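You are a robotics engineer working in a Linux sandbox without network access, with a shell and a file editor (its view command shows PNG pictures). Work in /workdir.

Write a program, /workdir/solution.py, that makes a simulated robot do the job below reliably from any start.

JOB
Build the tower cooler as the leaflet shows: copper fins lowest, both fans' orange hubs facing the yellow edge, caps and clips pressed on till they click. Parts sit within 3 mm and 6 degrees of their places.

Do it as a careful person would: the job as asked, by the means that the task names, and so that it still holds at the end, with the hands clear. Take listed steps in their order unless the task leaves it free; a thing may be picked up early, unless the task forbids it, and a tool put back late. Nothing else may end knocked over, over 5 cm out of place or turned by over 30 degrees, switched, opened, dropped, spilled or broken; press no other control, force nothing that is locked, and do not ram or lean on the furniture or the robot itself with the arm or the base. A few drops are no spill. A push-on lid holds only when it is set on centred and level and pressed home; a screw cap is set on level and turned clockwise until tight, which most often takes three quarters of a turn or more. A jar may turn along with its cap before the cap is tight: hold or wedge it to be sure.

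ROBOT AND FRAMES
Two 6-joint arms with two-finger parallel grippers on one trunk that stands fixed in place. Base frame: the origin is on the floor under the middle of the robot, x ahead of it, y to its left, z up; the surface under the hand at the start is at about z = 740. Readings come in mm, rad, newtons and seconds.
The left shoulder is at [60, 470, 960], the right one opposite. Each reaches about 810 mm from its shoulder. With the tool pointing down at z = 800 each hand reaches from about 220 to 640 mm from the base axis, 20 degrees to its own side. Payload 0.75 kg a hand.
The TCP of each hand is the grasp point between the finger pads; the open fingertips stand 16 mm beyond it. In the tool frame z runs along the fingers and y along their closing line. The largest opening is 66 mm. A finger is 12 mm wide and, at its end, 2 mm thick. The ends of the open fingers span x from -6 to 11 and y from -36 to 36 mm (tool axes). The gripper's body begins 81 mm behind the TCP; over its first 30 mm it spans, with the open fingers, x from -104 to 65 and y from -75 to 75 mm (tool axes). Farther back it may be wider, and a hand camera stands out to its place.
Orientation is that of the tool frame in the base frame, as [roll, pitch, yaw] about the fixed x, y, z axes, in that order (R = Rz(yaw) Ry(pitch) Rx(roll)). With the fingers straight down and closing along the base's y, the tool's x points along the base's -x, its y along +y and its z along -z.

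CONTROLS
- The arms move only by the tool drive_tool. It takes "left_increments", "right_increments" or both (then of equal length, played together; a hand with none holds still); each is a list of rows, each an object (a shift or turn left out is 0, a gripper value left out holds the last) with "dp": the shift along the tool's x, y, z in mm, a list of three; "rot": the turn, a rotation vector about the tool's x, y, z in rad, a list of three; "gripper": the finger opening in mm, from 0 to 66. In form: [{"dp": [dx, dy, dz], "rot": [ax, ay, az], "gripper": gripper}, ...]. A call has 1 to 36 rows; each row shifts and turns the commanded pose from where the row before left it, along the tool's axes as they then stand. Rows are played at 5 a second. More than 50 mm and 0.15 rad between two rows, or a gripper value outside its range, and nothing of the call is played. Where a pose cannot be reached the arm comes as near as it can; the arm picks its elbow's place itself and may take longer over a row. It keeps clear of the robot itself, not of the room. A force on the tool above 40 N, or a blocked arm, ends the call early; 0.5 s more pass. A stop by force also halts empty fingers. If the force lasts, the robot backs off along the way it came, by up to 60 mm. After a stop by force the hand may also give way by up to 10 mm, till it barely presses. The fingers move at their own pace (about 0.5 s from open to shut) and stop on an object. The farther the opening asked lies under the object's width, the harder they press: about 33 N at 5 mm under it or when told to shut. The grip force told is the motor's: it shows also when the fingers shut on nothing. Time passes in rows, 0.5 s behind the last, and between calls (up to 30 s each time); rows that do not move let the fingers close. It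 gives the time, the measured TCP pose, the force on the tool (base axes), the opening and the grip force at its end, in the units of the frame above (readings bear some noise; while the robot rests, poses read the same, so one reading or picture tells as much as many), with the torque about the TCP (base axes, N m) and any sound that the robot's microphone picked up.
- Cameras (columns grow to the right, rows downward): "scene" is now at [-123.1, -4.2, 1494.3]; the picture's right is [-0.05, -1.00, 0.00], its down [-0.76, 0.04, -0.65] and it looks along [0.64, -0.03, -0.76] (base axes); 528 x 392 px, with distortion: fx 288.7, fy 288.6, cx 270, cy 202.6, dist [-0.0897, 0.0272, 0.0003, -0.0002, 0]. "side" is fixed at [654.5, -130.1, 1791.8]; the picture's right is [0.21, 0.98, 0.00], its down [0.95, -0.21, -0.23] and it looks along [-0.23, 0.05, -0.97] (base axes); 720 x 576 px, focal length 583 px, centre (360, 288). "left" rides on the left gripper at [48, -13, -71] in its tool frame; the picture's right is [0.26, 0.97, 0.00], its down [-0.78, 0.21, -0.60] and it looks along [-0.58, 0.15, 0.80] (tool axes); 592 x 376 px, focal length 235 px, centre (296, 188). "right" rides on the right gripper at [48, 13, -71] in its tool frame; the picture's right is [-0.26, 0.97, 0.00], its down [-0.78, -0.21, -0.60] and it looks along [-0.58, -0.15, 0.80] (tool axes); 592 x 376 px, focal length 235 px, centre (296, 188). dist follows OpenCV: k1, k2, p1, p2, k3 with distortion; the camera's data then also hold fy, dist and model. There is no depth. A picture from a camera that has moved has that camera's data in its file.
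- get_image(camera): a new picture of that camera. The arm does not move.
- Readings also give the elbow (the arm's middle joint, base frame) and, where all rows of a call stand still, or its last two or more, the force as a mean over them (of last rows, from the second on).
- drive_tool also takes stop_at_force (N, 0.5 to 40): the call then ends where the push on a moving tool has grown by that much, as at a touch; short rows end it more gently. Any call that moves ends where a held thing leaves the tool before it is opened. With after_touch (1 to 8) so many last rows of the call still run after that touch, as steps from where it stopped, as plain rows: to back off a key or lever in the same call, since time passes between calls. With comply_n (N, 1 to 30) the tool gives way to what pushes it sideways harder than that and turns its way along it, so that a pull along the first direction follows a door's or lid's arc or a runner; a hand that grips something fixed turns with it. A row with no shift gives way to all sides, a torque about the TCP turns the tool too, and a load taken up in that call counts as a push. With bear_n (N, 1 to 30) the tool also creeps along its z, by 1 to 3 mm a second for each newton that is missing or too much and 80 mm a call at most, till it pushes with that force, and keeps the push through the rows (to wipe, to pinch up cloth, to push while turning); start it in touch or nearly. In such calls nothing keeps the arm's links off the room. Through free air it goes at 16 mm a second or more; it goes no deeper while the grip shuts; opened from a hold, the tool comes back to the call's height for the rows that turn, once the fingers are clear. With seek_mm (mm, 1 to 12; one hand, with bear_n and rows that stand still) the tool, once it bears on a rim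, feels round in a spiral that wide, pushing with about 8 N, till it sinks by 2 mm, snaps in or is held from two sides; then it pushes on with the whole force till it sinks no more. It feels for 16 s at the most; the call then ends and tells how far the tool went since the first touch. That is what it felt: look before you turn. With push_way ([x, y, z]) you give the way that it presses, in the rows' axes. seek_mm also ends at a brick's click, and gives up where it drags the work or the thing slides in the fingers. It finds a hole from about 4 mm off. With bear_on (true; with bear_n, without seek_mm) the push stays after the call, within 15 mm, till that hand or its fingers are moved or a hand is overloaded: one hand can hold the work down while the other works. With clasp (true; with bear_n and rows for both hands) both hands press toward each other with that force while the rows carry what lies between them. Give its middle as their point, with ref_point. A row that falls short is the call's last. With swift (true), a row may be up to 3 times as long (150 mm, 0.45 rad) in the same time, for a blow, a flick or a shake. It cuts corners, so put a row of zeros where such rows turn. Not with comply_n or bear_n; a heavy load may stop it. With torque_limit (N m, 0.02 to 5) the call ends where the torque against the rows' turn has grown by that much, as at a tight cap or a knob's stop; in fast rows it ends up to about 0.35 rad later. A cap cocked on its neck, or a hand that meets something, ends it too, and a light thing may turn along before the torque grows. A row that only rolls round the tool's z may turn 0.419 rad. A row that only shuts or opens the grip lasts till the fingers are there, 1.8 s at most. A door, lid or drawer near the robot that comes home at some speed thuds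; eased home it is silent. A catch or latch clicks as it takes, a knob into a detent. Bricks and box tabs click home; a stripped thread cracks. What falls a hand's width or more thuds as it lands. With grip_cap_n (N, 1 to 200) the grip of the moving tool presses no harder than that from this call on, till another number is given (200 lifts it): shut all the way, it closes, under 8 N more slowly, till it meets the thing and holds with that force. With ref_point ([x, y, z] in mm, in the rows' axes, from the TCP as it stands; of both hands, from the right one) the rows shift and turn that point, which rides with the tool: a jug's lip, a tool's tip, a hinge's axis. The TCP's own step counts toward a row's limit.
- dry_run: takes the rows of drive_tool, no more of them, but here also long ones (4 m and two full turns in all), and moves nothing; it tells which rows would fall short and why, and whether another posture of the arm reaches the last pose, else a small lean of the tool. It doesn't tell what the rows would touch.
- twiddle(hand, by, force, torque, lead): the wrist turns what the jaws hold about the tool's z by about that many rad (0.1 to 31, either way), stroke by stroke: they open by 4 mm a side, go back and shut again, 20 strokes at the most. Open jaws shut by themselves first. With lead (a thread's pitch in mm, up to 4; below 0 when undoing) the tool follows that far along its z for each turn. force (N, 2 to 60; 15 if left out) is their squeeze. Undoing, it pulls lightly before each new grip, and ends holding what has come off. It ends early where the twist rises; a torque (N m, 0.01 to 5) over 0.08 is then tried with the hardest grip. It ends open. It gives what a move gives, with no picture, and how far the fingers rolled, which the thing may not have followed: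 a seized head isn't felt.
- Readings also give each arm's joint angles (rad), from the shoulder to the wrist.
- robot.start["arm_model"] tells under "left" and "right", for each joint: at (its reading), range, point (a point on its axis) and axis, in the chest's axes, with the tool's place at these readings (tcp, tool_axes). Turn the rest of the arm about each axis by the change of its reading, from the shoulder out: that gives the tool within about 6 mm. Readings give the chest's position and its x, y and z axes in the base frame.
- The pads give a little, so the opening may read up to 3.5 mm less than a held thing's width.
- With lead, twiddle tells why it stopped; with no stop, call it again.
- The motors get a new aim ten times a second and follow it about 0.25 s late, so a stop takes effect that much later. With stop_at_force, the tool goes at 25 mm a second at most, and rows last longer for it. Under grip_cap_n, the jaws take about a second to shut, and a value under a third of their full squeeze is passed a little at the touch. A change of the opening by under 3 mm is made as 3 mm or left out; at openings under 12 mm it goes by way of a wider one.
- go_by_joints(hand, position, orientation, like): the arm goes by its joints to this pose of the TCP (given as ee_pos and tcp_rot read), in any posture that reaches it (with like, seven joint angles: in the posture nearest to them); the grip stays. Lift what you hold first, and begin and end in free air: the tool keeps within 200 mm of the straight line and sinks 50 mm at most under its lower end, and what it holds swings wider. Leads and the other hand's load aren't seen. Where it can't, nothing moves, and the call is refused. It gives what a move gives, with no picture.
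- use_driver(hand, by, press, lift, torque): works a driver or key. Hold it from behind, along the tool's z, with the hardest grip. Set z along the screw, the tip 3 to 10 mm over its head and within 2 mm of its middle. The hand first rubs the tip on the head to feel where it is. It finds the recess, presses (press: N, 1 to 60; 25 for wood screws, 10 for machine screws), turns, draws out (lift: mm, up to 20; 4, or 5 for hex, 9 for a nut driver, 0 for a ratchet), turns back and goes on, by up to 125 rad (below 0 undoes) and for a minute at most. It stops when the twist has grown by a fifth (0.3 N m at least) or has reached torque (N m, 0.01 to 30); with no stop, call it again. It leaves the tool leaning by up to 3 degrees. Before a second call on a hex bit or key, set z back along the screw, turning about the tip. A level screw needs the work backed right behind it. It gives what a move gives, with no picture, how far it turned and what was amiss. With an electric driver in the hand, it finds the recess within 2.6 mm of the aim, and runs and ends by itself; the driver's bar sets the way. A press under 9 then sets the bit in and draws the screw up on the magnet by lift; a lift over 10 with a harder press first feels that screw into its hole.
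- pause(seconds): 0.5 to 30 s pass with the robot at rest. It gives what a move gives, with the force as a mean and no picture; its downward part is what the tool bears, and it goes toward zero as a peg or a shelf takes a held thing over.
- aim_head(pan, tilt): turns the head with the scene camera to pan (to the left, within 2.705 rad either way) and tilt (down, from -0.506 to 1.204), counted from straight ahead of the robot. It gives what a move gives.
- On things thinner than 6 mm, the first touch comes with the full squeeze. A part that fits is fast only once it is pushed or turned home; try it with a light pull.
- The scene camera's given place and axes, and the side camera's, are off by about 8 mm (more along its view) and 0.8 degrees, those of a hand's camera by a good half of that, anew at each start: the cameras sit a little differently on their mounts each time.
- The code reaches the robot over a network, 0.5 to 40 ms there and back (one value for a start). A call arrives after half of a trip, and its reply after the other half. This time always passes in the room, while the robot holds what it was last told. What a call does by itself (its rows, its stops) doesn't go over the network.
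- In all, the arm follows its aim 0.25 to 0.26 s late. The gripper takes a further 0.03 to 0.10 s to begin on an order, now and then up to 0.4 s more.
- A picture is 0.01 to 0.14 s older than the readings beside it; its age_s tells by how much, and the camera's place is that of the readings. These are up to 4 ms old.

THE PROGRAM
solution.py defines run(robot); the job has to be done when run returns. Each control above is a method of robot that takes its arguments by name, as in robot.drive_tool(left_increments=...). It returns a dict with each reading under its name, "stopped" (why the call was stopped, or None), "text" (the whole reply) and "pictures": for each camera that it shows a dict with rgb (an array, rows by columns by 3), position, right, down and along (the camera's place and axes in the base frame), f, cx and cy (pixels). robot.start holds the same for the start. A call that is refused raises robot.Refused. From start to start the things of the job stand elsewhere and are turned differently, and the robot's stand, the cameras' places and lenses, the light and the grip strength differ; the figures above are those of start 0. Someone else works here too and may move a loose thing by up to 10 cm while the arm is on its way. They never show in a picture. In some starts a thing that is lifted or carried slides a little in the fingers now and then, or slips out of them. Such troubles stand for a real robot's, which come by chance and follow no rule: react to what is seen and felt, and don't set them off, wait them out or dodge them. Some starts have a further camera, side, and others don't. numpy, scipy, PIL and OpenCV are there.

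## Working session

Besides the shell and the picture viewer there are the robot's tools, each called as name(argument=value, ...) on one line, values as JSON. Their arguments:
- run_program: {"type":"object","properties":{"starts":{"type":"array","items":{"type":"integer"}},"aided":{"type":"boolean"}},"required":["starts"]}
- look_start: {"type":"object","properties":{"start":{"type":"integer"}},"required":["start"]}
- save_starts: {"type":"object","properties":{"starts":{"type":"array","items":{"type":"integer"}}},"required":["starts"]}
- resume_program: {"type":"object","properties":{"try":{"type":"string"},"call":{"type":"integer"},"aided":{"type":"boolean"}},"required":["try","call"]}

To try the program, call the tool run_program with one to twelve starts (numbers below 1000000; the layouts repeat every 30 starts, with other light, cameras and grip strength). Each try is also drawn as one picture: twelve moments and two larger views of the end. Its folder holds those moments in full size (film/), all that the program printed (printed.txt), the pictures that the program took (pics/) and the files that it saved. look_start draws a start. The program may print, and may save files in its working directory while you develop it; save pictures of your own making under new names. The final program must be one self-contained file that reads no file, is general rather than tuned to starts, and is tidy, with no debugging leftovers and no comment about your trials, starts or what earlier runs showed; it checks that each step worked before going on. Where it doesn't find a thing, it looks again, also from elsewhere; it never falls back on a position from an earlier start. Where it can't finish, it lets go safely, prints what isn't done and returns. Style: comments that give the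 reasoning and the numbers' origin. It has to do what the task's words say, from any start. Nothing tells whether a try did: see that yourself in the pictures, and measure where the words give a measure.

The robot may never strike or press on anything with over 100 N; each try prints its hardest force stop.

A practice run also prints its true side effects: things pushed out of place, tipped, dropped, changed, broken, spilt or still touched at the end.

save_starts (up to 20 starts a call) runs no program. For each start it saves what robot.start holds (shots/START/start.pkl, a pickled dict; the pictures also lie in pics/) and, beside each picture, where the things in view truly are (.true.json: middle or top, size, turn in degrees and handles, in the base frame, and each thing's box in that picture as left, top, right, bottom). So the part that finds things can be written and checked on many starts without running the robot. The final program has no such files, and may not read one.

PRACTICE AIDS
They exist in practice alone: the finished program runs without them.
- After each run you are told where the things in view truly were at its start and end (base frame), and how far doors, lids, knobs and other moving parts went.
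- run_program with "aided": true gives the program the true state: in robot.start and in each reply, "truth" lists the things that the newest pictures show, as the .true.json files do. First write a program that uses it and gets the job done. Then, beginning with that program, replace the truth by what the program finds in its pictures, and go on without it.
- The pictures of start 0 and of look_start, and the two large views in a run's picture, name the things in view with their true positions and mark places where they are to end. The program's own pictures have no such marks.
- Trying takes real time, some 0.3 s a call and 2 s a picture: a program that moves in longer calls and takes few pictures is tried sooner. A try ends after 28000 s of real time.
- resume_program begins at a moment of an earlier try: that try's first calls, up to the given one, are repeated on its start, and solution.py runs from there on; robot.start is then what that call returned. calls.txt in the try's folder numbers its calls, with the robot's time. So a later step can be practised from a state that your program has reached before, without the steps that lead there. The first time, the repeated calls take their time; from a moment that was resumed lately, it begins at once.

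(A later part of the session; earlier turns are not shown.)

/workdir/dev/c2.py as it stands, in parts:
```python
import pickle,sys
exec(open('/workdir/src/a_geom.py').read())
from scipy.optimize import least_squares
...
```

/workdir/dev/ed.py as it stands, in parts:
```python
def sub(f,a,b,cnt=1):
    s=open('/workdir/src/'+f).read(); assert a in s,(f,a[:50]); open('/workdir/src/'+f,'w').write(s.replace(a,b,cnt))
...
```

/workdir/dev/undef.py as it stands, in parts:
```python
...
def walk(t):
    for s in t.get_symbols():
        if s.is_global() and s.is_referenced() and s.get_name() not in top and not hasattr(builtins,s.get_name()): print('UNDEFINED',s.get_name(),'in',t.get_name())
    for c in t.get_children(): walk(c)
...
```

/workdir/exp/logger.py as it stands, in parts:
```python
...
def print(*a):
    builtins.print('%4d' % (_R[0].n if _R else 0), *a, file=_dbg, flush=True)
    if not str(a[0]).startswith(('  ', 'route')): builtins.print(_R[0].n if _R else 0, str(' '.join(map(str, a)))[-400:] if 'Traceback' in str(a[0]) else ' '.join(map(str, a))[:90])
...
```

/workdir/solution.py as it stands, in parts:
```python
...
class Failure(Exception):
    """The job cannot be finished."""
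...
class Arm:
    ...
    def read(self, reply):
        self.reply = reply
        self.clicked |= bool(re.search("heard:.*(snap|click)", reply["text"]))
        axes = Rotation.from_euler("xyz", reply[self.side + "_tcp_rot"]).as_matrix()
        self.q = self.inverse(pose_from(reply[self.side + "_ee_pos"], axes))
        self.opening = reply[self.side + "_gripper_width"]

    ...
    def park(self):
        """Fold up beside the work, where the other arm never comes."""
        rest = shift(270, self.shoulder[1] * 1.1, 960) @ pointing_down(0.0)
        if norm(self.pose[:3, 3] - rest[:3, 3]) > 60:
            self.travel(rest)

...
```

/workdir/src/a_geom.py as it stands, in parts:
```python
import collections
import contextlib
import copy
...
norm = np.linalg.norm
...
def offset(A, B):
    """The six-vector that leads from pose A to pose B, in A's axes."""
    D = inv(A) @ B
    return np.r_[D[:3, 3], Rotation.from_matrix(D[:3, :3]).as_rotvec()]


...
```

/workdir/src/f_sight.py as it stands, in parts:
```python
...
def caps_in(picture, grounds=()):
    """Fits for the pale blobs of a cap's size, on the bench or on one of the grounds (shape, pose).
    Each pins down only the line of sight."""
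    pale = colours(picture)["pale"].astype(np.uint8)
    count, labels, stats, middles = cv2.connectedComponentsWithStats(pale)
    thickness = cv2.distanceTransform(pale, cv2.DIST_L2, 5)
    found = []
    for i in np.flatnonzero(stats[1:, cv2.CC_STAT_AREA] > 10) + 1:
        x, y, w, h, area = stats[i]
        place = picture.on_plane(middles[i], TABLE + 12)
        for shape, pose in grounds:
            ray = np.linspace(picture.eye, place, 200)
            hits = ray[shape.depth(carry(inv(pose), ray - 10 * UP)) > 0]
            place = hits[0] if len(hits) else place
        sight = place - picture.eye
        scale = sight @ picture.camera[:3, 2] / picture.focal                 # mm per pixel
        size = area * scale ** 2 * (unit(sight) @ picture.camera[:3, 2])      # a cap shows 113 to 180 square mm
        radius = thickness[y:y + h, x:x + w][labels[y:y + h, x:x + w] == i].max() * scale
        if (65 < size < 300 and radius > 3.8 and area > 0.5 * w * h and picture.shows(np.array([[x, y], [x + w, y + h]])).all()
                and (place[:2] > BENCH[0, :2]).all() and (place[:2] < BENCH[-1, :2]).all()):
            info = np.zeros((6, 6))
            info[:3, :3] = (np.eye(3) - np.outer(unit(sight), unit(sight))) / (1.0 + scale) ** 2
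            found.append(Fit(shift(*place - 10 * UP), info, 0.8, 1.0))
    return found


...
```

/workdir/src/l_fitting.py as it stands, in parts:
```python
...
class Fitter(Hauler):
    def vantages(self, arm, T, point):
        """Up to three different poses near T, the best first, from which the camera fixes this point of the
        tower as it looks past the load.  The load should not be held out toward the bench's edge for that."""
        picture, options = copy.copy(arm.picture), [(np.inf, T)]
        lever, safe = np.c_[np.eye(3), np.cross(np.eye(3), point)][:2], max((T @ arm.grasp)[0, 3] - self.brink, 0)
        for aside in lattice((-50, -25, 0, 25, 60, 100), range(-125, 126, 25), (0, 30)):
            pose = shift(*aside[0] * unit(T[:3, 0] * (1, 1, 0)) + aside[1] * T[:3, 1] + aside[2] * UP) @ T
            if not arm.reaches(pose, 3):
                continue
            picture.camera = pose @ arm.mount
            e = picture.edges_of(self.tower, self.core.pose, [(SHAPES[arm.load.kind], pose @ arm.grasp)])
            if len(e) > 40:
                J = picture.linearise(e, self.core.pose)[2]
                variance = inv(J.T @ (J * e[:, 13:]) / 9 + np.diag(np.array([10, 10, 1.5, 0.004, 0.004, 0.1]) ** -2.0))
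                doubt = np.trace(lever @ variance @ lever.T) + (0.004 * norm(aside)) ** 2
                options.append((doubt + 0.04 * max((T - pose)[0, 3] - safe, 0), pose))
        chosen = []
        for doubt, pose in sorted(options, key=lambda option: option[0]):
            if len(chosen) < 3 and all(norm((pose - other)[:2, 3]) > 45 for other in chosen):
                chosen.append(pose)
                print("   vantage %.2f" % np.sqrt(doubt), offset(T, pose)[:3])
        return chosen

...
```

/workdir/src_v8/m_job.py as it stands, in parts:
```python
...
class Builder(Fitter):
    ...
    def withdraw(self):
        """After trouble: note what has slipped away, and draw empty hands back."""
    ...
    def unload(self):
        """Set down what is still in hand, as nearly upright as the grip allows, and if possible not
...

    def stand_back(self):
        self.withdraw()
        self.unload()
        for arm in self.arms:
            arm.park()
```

```bash
cd /workdir; cat src/i_plan.py
```

```text
# ======================================================================================
# Planning: which hand takes a part, and how.  An upright tool is best.  Swinging the tips
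# outward (pitch) gains up to 150 mm of reach; a grip askew turns the part as the fingers shut.
# ======================================================================================
TIP_HALF_WIDTH = 5.0
GENTLE = (0, 8, 15, 22, -10, -20)                       # degrees of pitch for putting a part on
ANY_PITCH = GENTLE + (29, 35, 40, 45, 50, 55, -30, -40)
STEEP = (45, 40, -40)                                   # the most that keeps the hand's body off the mat
ROLL = np.arange(0, 64, 9) * DEG                        # so far the hand turns with a part that it rolls up,
TIP_UP = np.array([73, 83, 93]) * DEG                   # and then it only draws the part's top along
Way = collections.namedtuple("Way", "cost part arm grip goal blockers")


class Hold:
    """A place to pinch a part: a frame with the fingertips at its origin, the closing line along
    y and the hand along z.  Only a `true` hold is good enough for putting the part on."""

    def __init__(self, frame, width, cost=0.0, skews=(0,), true=False, spare=14.0, beyond=0.0, circular=False):
        self.frame, self.width, self.cost, self.skews, self.true = frame, width, cost, skews, true
        self.spare = spare          # how much wider the fingers open
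        self.beyond = beyond        # how far pitched tips pass the place
        self.circular = circular    # whether every skew is as good as none


OVER_BAR = Hold(shift(z=17.5) @ turn(z=90 * DEG), 10, true=True)      # a clip from above


def holds(part):
    askew, lying = (0, 12, -12, 24, -24, 34, -34), turn(y=-90 * DEG)
    if part.kind == "core":     # low down, or a pull would tip it: the copper block, a tab, a pair of rods or one rod
        found = [Hold(shift(x, 0, z), 39, abs(x) / 3, spare=16) for x, z in ((0, 23), (12, 22), (-12, 22), (22, 21), (-22, 21), (30, 21), (-30, 21))]
        found += [Hold(shift(x, 0, 17.5), 23.6, 20, spare=16) for x in (-53, 53)]
        found += [Hold(shift(0, y, 36) @ turn(z=90 * DEG), 40, 20, spare=10, beyond=5) for y in (-12, 12)]
        return found + [Hold(shift(x, y, 34) @ turn(z=np.arctan2(y, x) + a * DEG), 6, 25, spare=9, beyond=5)
                        for x, y in PIPES + POSTS for a in (-70, -50, -25, 0, 25, 50, 70)]
    if part.kind == "fan":
        return [Hold(shift(x, 0, 72), 25, abs(x), askew + (46, -46), x == 0, 20) for x in (0, 15, -15, 28, -28)]
    if part.kind == "cap":
        return [{0: Hold(shift(z=4), 12, 0, range(-90, 90, 15), True, circular=True),
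                 90: Hold(shift(4.8, 0, 6) @ lying, 12, beyond=1.5),
                 180: Hold(shift(z=8.3) @ turn(y=np.pi), 12, 0, range(0, 360, 20), circular=True)}[tilt_of(part.pose)]]
    if part.kind == "clip":
        if tilt_of(part.pose) == 0:
            return [OVER_BAR]
        across = lying @ turn(z=90 * DEG)       # the bar beside the socket, the bar with the socket, or the socket
        return ([Hold(shift(3, y, 19.35) @ across, 9.3, 5 + abs(abs(y) - 33), askew + (46, -46), True) for y in (-33, 33, -27, 27, -39, 39, -21, 21)]
                + [Hold(shift(3, 0, 12) @ across, 24, 0, askew[:3]), Hold(shift(3, 0, 6) @ lying, 12, 25, askew[:5]),
                   Hold(shift(2, 0, 2) @ lying, 12, 35, askew[:5])])
    floor = POCKET_FLOOR if part.kind == "cradle" else 0.0
    found = [Hold(shift(x, 0, floor + 2), 44.1, abs(x), askew, abs(x) < 20) for x in (0, 12, -12, 27, -27)]
    if part.kind == "cradle":   # or one of its walls
        found += [Hold(shift(0, y, floor + 3), 3, 45, askew + (46, -46)) for y in (-49.5, 49.5)]
        found += [Hold(shift(x, y, floor + 3) @ turn(z=90 * DEG), 3.6, 55, askew[:3]) for x in (-42.3, 42.3) for y in (-35, 35)]
    return found


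class Grip:
    """A hold with a turn of the hand.  `tool` is the hand's pose in the part's frame as the
    fingers shut, and `held` the part's pose in the tool frame afterwards."""

    def __init__(self, hold, flip, pitch=0.0, skew=0.0):
        self.hold, self.pitch, self.skew = hold, pitch, 0.0 if hold.circular else skew
        frame = hold.frame @ shift(hold.beyond * np.sign(pitch) * np.cos(flip), 0, TIP_HALF_WIDTH * abs(np.sin(pitch)))
        self.tool = frame @ pointing_down(flip + skew, pitch) @ shift(*-TIP)
        self.held = inv(frame @ pointing_down(flip, pitch) @ shift(*-TIP))
        self.opening = min(WIDEST, hold.width / np.cos(self.skew) + 2 * TIP_HALF_WIDTH * abs(np.tan(self.skew)) + hold.spare)


def grips(part, pitches, true):
    """(cost, grip), cheapest first."""
    options = [(hold.cost + abs(pitch) * (1 + (pitch < 0) / 4) + 1.5 * abs(skew) * (not hold.circular), hold, flip, pitch, skew)
               for hold in holds(part) if hold.true or not true
               for skew in hold.skews if hold.circular or not true or abs(skew) <= 12
               for flip in (0, np.pi) for pitch in pitches]
    options.sort(key=lambda option: option[0])
    return ((cost, Grip(hold, flip, pitch * DEG, skew * DEG)) for cost, hold, flip, pitch, skew in options)


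def posture_cost(arm, T):
    """A stretched arm or a wrist near its stops leaves little room for corrections."""
    q = arm.joints_for(T)
    return max(0.0, arm.stretch(T) - REACH + 25) / 3 + 2 * abs(q[5]) + 10 * max(0.0, abs(q[5]) - 2.3) + 3 * abs(q[3])


def can_work(arm, T, rise):
    """Whether the hand gets to a pose and straight up from it."""
    return arm.reaches(T, 6) and arm.reaches(shift(z=rise) @ T, 4) and abs(arm.joints_for(T)[5] - arm.joints_for(shift(z=rise) @ T)[5]) < 1


def ground_points(kind, pose):
    """Points about 12 mm apart under a part that lies square to the axes."""
    corners = corners_of(kind, pose)
    return lattice(*(np.linspace(a, b, int((b - a) / 12) + 2) for a, b in zip(corners.min(0)[:2], corners.max(0)[:2])), 0)


def half_size(kind, pose):
    """A level frame on the mat under a part's middle, and the part's half length and half width in it."""
    frame = shift(*centre_of(kind, pose)[:2], TABLE) @ turn(z=heading(pose, level_axis(pose)))
    return frame, np.abs(carry(inv(frame), corners_of(kind, pose))).max(0) * (1, 1, 0)


def pushed(kind, pose, point, stroke):
    """Where a part ends if a point of it is pushed along.  The friction under it is taken to act
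    on a ring at the mean distance of its underside from its middle."""
    frame, half = half_size(kind, pose)
    centre, spread, move = frame[:3, 3], half @ half / 3.5, np.eye(4)
    for _ in range(8):
        pivot = carry(move, centre)
        lever = np.cross(UP, carry(move, point) - pivot)
        spin = lever @ stroke / 8 / (spread + lever @ lever)
        move = shift(*pivot + stroke / 8 - spin * lever) @ turn(z=spin) @ shift(*-pivot) @ move
    return move @ pose


def lies_on(upper, lower):
    """Whether lifting one part would disturb another.  Between two that only touch, a small
    or a higher one counts as the upper."""
    def rank(part):
        return part.kind in ("cap", "clip"), middle(part)[2]

    if "core" in (upper.kind, lower.kind) or norm(upper.pose[:3, 3] - lower.pose[:3, 3]) > 130 or rank(upper) <= rank(lower):
        return False
    points = carry(upper.pose, SHAPES[upper.kind].edges[:, :3])
    return any(SHAPES[lower.kind].depth(carry(inv(lower.pose), points - rise * UP)).max() > 0 for rise in (4, 10, 20))


class Planner(Bench):
    def in_the_way(self, T, opening, but=None, margin=2.0, under=()):
        """The parts that the hand would touch on coming down to pose T; None if it would touch the
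        bench, or if its body would come low over things that are not known."""
        points, body = carry(T, hand_points(opening)), carry(T, HAND_BODY)
        unknown = ~self.mat[cells(body[body[:, 2] < TABLE + 26])]
        if points[:, 2].min() < TABLE - 1.5 or body[:, 2].min() < TABLE + 9 or unknown.sum() > 0.1 * len(unknown):
            return None
        touched = []
        for part in self.standing(but):
            near = points[(norm(points[:, :2] - part.pose[:2, 3], axis=1) < 95) & (points[:, 2] < CRUISE)]
            near = np.vstack([near + rise * UP for rise in (0, 5, 12)])
            if len(near) and self.shape_of(part).depth(carry(inv(part.pose), near)).max() > (1.0 if part in under else -margin):
                touched.append(part)
        return touched

    def lying_on(self, part):
        return [p for p in self.loose if p is not part and lies_on(p, part)]

    def picks(self, arm, part, pitches=ANY_PITCH, true=False, limit=14):
        """The arm's cheapest ways to take a part: (cost, grip, parts to clear away first)."""
        found, shape = [], self.shape_of(part)
        if norm(part.pose[:2, 3] - arm.shoulder[:2]) > REACH + HAND:
            return found
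        under = [p for p in self.loose if p is not part and lies_on(part, p)] + [self.core] * int(part.pose[2, 3] > TABLE + 20)
        for cost, grip in grips(part, pitches, true):
            T = part.pose @ grip.tool
            if (not can_work(arm, T, 25) or shape.depth(carry(grip.tool, hand_points(grip.opening))).max() > -1.0
                    or (part is self.core and not clears_rods(grip.tool, grip.opening))):
                continue
            blockers = self.in_the_way(T, grip.opening, part, under=under)
            if blockers is not None and not set(blockers) & {self.core, *under}:
                failures = sum(norm(offset(tool, grip.tool) * (1, 1, 1, 20, 20, 20)) < 8 for tool in part.failed)
                found.append((cost + posture_cost(arm, T) + 80 * len(blockers) + 25 * failures, grip, blockers))
                if sum(not blockers for _, _, blockers in found) >= limit:
                    break
        return sorted(found, key=lambda pick: pick[0])

    def best_goal(self, arm, held, width, goals, rise, part=None, bound=np.inf):
        """Of the goals (cost, pose), cheapest first, the best for a part held this way: (cost, pose)."""
        best, tool = (bound, None), inv(held)
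        for cost, goal in goals:
            T = goal @ tool
            if cost >= best[0]:
                break
            if T[2, 2] < -0.55 and can_work(arm, T, rise) and cost + posture_cost(arm, T) < best[0]:
                if self.in_the_way(T, width + 6, part, 0.3) == []:
                    best = cost + posture_cost(arm, T), goal
        return best

    def plan(self, part, goals, rise, pitches=ANY_PITCH, true=False):
        """The cheapest way to bring a part to one of the goals, or None."""
        best, way = np.inf, None
        for arm in self.arms:
            for cost, grip, blockers in self.picks(arm, part, pitches, true, 40 if true else 14):
                more, goal = self.best_goal(arm, grip.held, grip.hold.width, goals, rise, part, best - cost)
                if goal is not None:
                    best, way = cost + more, Way(cost + more, part, arm, grip, goal, blockers)
        return way

    def brushed(self, arm, part, start, end, in_hole=False):
        """The other parts that the shut hand would touch while it pushes a part; None if it cannot make that push."""
        if not (can_work(arm, start, 25) and arm.reaches(end, 3)):
            return None
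        touched = set()
        for share in (0, 1, 0.5, 0.25, 0.75):
            near = self.in_the_way(start + share * (end - start), 0, part if share or in_hole else None)
            if near is None or part in near or self.core in near:
                return None
            touched.update(near)
        return list(touched)

    def best_push(self, arm, part, cost_at, height=2.0):
        """The push, this high above the mat, that lowers cost_at(the part's pose) most; or None.  The fingertips' lower
        corner goes beside the part, behind a clip's bar, or into a hole.  In place of a grip, this way has the hand's two poses."""
        frame, half = half_size(part.kind, part.pose)
        inward, room = unit((arm.shoulder - frame[:3, 3]) * (1, 1, 0)), self.room([part])
        contacts = [(carry(frame, (normal + along * np.cross(UP, normal)) * half + height * UP), -frame[:3, :3] @ normal, (9, 15))
                    for normal in np.array([(1, 0, 0), (0, 1, 0), (-1, 0, 0), (0, -1, 0)]) for along in (-0.8, 0, 0.8)]
        if part.kind == "clip":
            contacts += [(carry(part.pose, (0, y, 19)) * (1, 1, 0) + (TABLE + 5) * UP, inward, (15, 19)) for y in (-36, -26, -16, 16, 26, 36)]
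        elif part.kind not in ("fan", "cap") and not part.awkward:
            deck = CRADLE_DECK if part.kind == "cradle" else PLATE
            contacts += [(carry(part.pose, (x, y, deck - 3.5)), inward, (0,)) for x, y in PIPES + POSTS]
        best = Way(cost_at(part.pose) - 4, *[None] * 5)
        for (point, way, backs), stroke in itertools.product(contacts, (70, 50, 30, 15)):
            pose = pushed(part.kind, part.pose, point, stroke * way)
            cost = cost_at(pose) if room[cells(corners_of(part.kind, pose))].min() > 3 else np.inf
            for back, pitch in itertools.product(backs, np.array((0, 29, 35, 40, 44, 48)) * DEG):
                T = pointing_down(np.arctan2(-inward[1], -inward[0]), pitch) @ shift(*-TIP - (TIP_HALF_WIDTH, 0, 0))
                start, end = shift(*point - back * way) @ T, shift(*point + stroke * way) @ T
                near = self.brushed(arm, part, start, end, not back) if cost < best.cost and (back or pitch) else None
                if near is not None:
                    more = sum(40 if other.kind == "fan" else 5 for other in near)      # a fan falls easily
                    best = min(best, Way(cost + more, part, arm, (start, end), pose, near), key=lambda option: option.cost)
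        return best if best.part and corners_of(part.kind, part.pose)[:, 2].min() < TABLE + 4 else None

    def push_into_reach(self, part):
        """The push that does most to bring a grip within reach, or None."""
        arm, tools = self.nearest_arm(middle(part)), [Grip(hold, flip, 45 * DEG).tool for hold in holds(part) for flip in (0, np.pi)]
        return self.best_push(arm, part, lambda pose: min(arm.stretch(pose @ tool) for tool in tools) + norm(centre_of(part.kind, pose) - arm.shoulder) / 2)

    def push_clear(self, part):
        """The push that does most to get a part away from the others, and nearer if it is far; or None."""
        room = self.room([part])

        def cost_at(pose):
            far = min(norm(pose[:2, 3] - arm.shoulder[:2]) for arm in self.arms) - 560
            return max(far, 0) / 3 - 3 * min(room[cells(corners_of(part.kind, pose))].min(), 25)

        return min(filter(None, (self.best_push(arm, part, cost_at) for arm in self.arms)), key=lambda way: way.cost, default=None)

    def best_roll(self, part, pose, room):
        """The best way to roll a part that lies flat at this pose up onto an edge, or None.  In place of
        a grip, it has the frame of that edge and the hand's poses in it."""
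        (frame, half), top = half_size(part.kind, pose), corners_of(part.kind, pose)[:, 2].max()
        thickness, ways = 25 if part.kind == "fan" else 22, []
        for quarter, flip, pitch, arm in itertools.product(range(4), (0, np.pi), (0, 12, 24, 35, -15), self.arms):
            width, length = np.roll(half[:2], quarter)
            edge = shift(z=top - thickness - TABLE) @ frame @ turn(z=quarter * np.pi / 2) @ shift(y=-length)
            # One fingertip goes 8 mm down the side, and the other as far across the top as it can.
            hand = shift(0, -31.5, TIP_HALF_WIDTH * abs(np.sin(pitch * DEG))) @ pointing_down(flip, pitch * DEG) @ shift(*-TIP)
            hands = [turn(x=angle) @ shift(0, 2 * length, thickness - 8) @ turn(x=-7.3 * DEG - max(angle - ROLL[-1], 0)) @ hand
                     for angle in (*ROLL, *TIP_UP)]
            poses = [edge @ T for T in hands]
            if (can_work(arm, poses[0], 35) and all(arm.reaches(T, 10) for T in poses)
                    and np.abs(np.diff([arm.joints_for(T) for T in poses], axis=0)).max() < 0.6):
                near = [self.in_the_way(T, WIDEST, part) for T in poses]
                landing = room[cells(carry(edge, lattice(np.linspace(-width, width, 5), (-10, -20, -32), 0)))].min()
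                if None not in near and self.core not in sum(near, []) and landing > 0:
                    near, failures = list(set(sum(near, []))), sum(norm(offset(T, poses[0])) < 15 for T in part.failed)
                    cost = abs(pitch) + length + max(posture_cost(arm, T) for T in poses) + 80 * len(near) + 25 * failures
                    ways.append(Way(cost, part, arm, (edge, hands), None, near))
        return min(ways, key=lambda way: way.cost, default=None)

    def push_to_roll(self, part):
        """The push that does most to bring a part that lies flat to where it can be rolled, or None.
        That takes some room, and a place within 480 mm of a shoulder."""
        room, stretch = self.room([part]), np.min([norm((BENCH - arm.shoulder)[:, :2], axis=1) for arm in self.arms], axis=0)
        drawbacks = np.maximum(stretch - 480, 0) + np.maximum(330 - BENCH[:, 0], 0) + 3 * np.maximum(85 - room.ravel(), 0)

        def cost_at(pose):
            roll = self.best_roll(part, pose, room)
            return roll.cost if roll else 300 + (drawbacks + norm((BENCH - centre_of(part.kind, pose))[:, :2], axis=1) / 2).min()

        return min(filter(None, (self.best_push(arm, part, cost_at, 15) for arm in self.arms)), key=lambda way: way.cost, default=None)

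    def best_shove(self, part):
        """The best push that knocks a part over the right way or off what it leans on, or None.
        Its grip is as with best_push."""
        points, room, ways = carry(part.pose, SHAPES[part.kind].edges[:, :3]), self.room([part]), []
        top, face = points[:, 2].max() - 6, part.pose[:3, {"fan": 1, "clip": 0}.get(part.kind, 2)]
        # Near its top is best, but there the tower may be in the way.
        for height, angle in itertools.product((top, min(top, middle(part)[2])), np.arange(0, 360, 30) * DEG):
            way, layer = np.array([np.cos(angle), np.sin(angle), 0]), points[np.abs(points[:, 2] - height) < 7]
            before, after = (self.tower.depth(carry(inv(self.core.pose), points + d * way)).max() for d in (0, 25))
            if after > max(before, 0) + 3:      # it would be jammed against the tower
                continue
            stroke = 30 - ((layer - layer.mean(0)) @ way).min()
            point = np.r_[layer.mean(0)[:2], height] + (30 - stroke) * way
            # A cradle has to fall onto its underside.
            falls = -face @ way if part.kind == "cradle" and face[2] > -0.5 else abs(face @ way)
            there = middle(part) + 60 * way
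            cost = (4 * (top - height) - 200 * falls - 2 * min(room[cells(there)], 70) + 4 * max(self.brink - there[0], 0)
                    + min(norm((there - arm.shoulder)[:2]) for arm in self.arms) / 3)
            for arm, pitch, yaw in itertools.product(self.arms, np.array((0, 20, 35, 45, -25)) * DEG, (0, -1.3, 1.3)):
                T = pointing_down(np.arctan2(*(point - arm.shoulder)[1::-1]) + yaw, pitch) @ shift(*-TIP)
                start, end = shift(*point - 16 * way) @ T, shift(*point + stroke * way) @ T
                near = self.brushed(arm, part, start, end)
                if near is not None:
                    failures = sum(norm((T - start)[:3, 3]) < 20 for T in part.failed)
                    ways.append(Way(cost + 30 * abs(pitch) + 10 * abs(yaw) + 80 * (len(near) + failures), part, arm, (start, end),
                                    shift(*40 * way) @ part.pose, near))
        return min(ways, key=lambda way: way.cost, default=None)

    # ---- room on the mat
    def room(self, but=(), reserved=NOWHERE):
        """For each cell, the distance to the nearest thing, if the parts in `but` were gone."""
        bare = self.mat.copy()
        for part in but:
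            bare |= footprint(part.kind, part.pose, 12 if part.kind in ("fan", "core") else 8)
        for part in self.standing():
            if part not in but:
                bare &= ~footprint(part.kind, part.pose, 12 if part.kind in ("fan", "core") else 0)
        return CELL * cv2.distanceTransform((bare & ~reserved).astype(np.uint8), cv2.DIST_L2, 5)

    def spots(self, part, rest, reserved=NOWHERE):
        """All (cost, pose) at which a part can rest on bare mat; it is better with room around it, near by, and off the brink."""
        outline, room, found = ground_points(part.kind, rest), self.room(reserved=reserved), []
        places = lattice(np.arange(270, 620, 10), np.arange(-450, 300, 10), 0)
        drawbacks = norm(places[:, :2] - part.pose[:2, 3], axis=1) / 50 + np.maximum(self.brink - places[:, 0], 0) / 5
        for yaw in np.arange(0, 360, 20) * DEG:
            spare, pose = room[cells(places[:, None] + carry(turn(z=yaw), outline))].min(1), turn(z=yaw) @ rest
            costs = 2 * np.maximum(22 - spare, 0) + drawbacks
            found += [(cost, shift(*place) @ pose) for cost, place in zip(costs[spare >= 8], places[spare >= 8])]
        return found

    def handy_spots(self, part, rest, reserved=NOWHERE, arm=None):
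        """The best of those spots that an upright hand (the right one, if none is named) reaches easily."""
        shoulder = (arm or self.arms[1]).shoulder[:2]
        spots = [(cost + max(norm(pose[:2, 3] - shoulder) - 500, 0) / 3, pose) for cost, pose in self.spots(part, rest, reserved)]
        return sorted(spots, key=lambda spot: spot[0])[:900]

    def relay_spots(self, part, finals):
        """The best spots at which one of these (cost, arm, grip) can take a part."""
        spots = self.spots(part, on_mat(part.kind, tilt_of(part.pose)))
        poses = np.array([pose for _, pose in spots]).reshape(-1, 4, 4)
        first = self.nearest_arm(part.pose[:3, 3])
        base = np.maximum(norm(poses[:, :2, 3] - first.shoulder[:2], axis=1) - 540, 0) / 3 + [cost for cost, _ in spots]
        options, goals = [], {}
        for cost, arm, grip in finals:
            stretch = norm((poses @ grip.tool @ (0, 0, -HAND, 1))[:, :3] - arm.shoulder, axis=1)
            options += [(cost + base[k] + max(stretch[k] - REACH + 40, 0) / 2, k, arm, grip) for k in np.flatnonzero(stretch < REACH - 15)]
        for cost, k, arm, grip in sorted(options, key=lambda option: option[0])[:3000]:
            T = poses[k] @ grip.tool
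            if len(goals) < 300 and k not in goals and arm.reaches(T, 20) and self.in_the_way(T, grip.opening, part, 5) == []:
                goals[k] = cost + posture_cost(arm, T), poses[k]
        return sorted(goals.values(), key=lambda goal: goal[0])
```

```bash
cd /workdir; cat dev/undef.py | head -40
```

```text
import symtable,builtins,sys,ast,re
src=open('/workdir/solution.py').read(); t=symtable.symtable(src,'s','exec')
top={s.get_name() for s in t.get_symbols() if s.is_assigned() or s.is_imported() or s.is_namespace()}
def walk(t):
    for s in t.get_symbols():
        if s.is_global() and s.is_referenced() and s.get_name() not in top and not hasattr(builtins,s.get_name()): print('UNDEFINED',s.get_name(),'in',t.get_name())
    for c in t.get_children(): walk(c)
walk(t)
T=ast.parse(src); defined={n.name for n in ast.walk(T) if isinstance(n,ast.FunctionDef)}|{n.attr for n in ast.walk(T) if isinstance(n,ast.Attribute) and isinstance(n.ctx,ast.Store)}
for n in ast.walk(T):
    if isinstance(n,ast.Attribute) and isinstance(n.value,ast.Name) and n.value.id in('self','arm','part','giver','taker','picture','core') and n.attr not in defined: print('ATTR',n.value.id,n.attr,n.lineno)
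if '-u' in sys.argv:
    for name in sorted(top|defined):
        if len(re.findall(r'\b'+name+r'\b',src))<2: print('UNUSED',name)
```

```bash
cd /workdir; cp -r src src_v9
cat > dev/strip.py <<'EOF'
"""Concatenate src/ without the development prints -> stdout."""
import ast,glob
src="".join(open(f).read().strip("\n")+"\n\n\n" for f in sorted(glob.glob('/workdir/src/[a-z]_*.py'))).rstrip("\n")+"\n"
drop=set()
for n in ast.walk(ast.parse(src)):
    if isinstance(n,ast.Expr) and isinstance(n.value,ast.Call) and getattr(n.value.func,'id','')=='print':
        text=ast.get_source_segment(src,n.value.args[0])
        if text.startswith(('"   ','"route','"no grip')):
            drop|=set(range(n.lineno,n.end_lineno+1))
print("".join(l for k,l in enumerate(src.splitlines(True),1) if k not in drop),end="")
EOF
cat > mk.sh <<'EOF'
#!/bin/bash
# mk.sh exp/eN.py  -> experiment build ; no arg -> production build (development prints stripped)
cd /workdir; if [ -n "$1" ]; then cat src/[a-z]_*.py exp/logger.py $1 > solution.py; else python dev/strip.py > solution.py; fi; python -m py_compile solution.py
python dev/undef.py
EOF
python - <<'EOF'
exec(open('/workdir/dev/ed.py').read())
sub('a_geom.py','import collections\n','''"""Build the tower cooler: cradle, two copper and four aluminium fin packs, cover, four caps, two fans, two clips.

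The hand cameras survey the bench, and the same sightings calibrate the arms.  The core is slid to where the
hands reach it well.  Then each part is picked up, measured in the fingers, aimed at the rods or its pocket as
the camera sees them, lowered by feel, and checked.  After any trouble the step begins again from what can be seen.
"""
import collections
''')
sub('l_fitting.py','''        for doubt, pose in sorted(options, key=lambda option: option[0]):
            if len(chosen) < 3 and all(norm((pose - other)[:2, 3]) > 45 for other in chosen):
                chosen.append(pose)
                print("   vantage %.2f" % np.sqrt(doubt), offset(T, pose)[:3])
''','''        for _, pose in sorted(options, key=lambda option: option[0]):
            if len(chosen) < 3 and all(norm((pose - other)[:2, 3]) > 45 for other in chosen):
                chosen.append(pose)
''')
sub('m_job.py','''    def stand_back(self):
        self.withdraw()
        self.unload()
        for arm in self.arms:
            arm.park()
''','''    def stand_back(self):
        """Set down whatever is in hand, and fold the arms clear of the work."""
        for _ in range(4):
            with contextlib.suppress(Trouble):
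                self.withdraw()
                self.unload()
                for arm in self.arms:
                    arm.park()
                return
        raise Failure("the hands cannot be drawn clear")
''')
EOF
./mk.sh; python dev/undef.py -u; wc solution.py; grep -n "print(" solution.py | grep -v footprint; grep -n -i -E "trial|start [0-9]|earlier run|run [0-9]|tried|practice" solution.py | cut -c1-200; awk '{ if (length($0)>150) n++ } END {print n, "lines over 150"}' solution.py; python -m pyflakes solution.py 2>&1 | head
```

```text
  2760  19925 152530 solution.py
2737:                print("Once more, as %s." % trouble)
2758:            print("Stopped, as %s." % failure)
2760:    print("Not put on: %s." % ", ".join(left) if left else "The cooler is built.")
1518:    def look_for(self, part, views, tried):
1519:        """Whether one of these views shows a lost part.  No place is tried more than twice."""
1527:                if sum(norm(centre_of(part.kind, sighting.pose) - place) < 25 for place in tried) < 2:
1528:                    tried.append(centre_of(part.kind, sighting.pose))
1546:        last, tried = part.pose[:3, 3] * (1, 1, 0) + TABLE * UP, []
1547:        found = (self.look_for(part, [(self.nearest_arm(last), last, 340, yaw) for yaw in (None, 1.0, -1.0)], tried)
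1549:                                    or self.look_for(part, [view for views in VIEWS for view in self.wide_views(views)], tried)))
1977:        """Another grip is tried next.  If that fails too, the part is looked at afresh from several sides."""
4 lines over 150
python3.13: No module named pyflakes
```

```bash
cd /workdir; cat > dev/unused_locals.py <<'EOF'
import ast
T=ast.parse(open('/workdir/solution.py').read())
for f in ast.walk(T):
    if isinstance(f,ast.FunctionDef):
        st={n.id for n in ast.walk(f) if isinstance(n,ast.Name) and isinstance(n.ctx,ast.Store)}|{a.arg for a in f.args.args}
        ld={n.id for n in ast.walk(f) if isinstance(n,ast.Name) and isinstance(n.ctx,ast.Load)}
        u=st-ld-{'_','self'}
        if u: print(f.name,f.lineno,u)
EOF
python dev/unused_locals.py; awk '{ if (length($0)>140) print NR": "length($0) }' solution.py | wc -l; grep -n -A3 -B3 "def fingers_at" solution.py | head -20
```

```text
caps_in 999 {'count'}
18
291-
292-
293-@functools.lru_cache(None)
294:def fingers_at(opening):
295-    s = Shape(3.0)
296-    for side in (-1, 1):
297-        def section(x0, x1, y0, y1):
```

```bash
cd /workdir; python - <<'EOF'
exec(open('/workdir/dev/ed.py').read())
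sub('f_sight.py','count, labels, stats, middles =','_, labels, stats, middles =')
EOF
./mk.sh; python dev/unused_locals.py; cp solution.py prod_v1.py; md5sum solution.py
```

```text
c1c289777b4be298b7578a558470d6d9  solution.py
```

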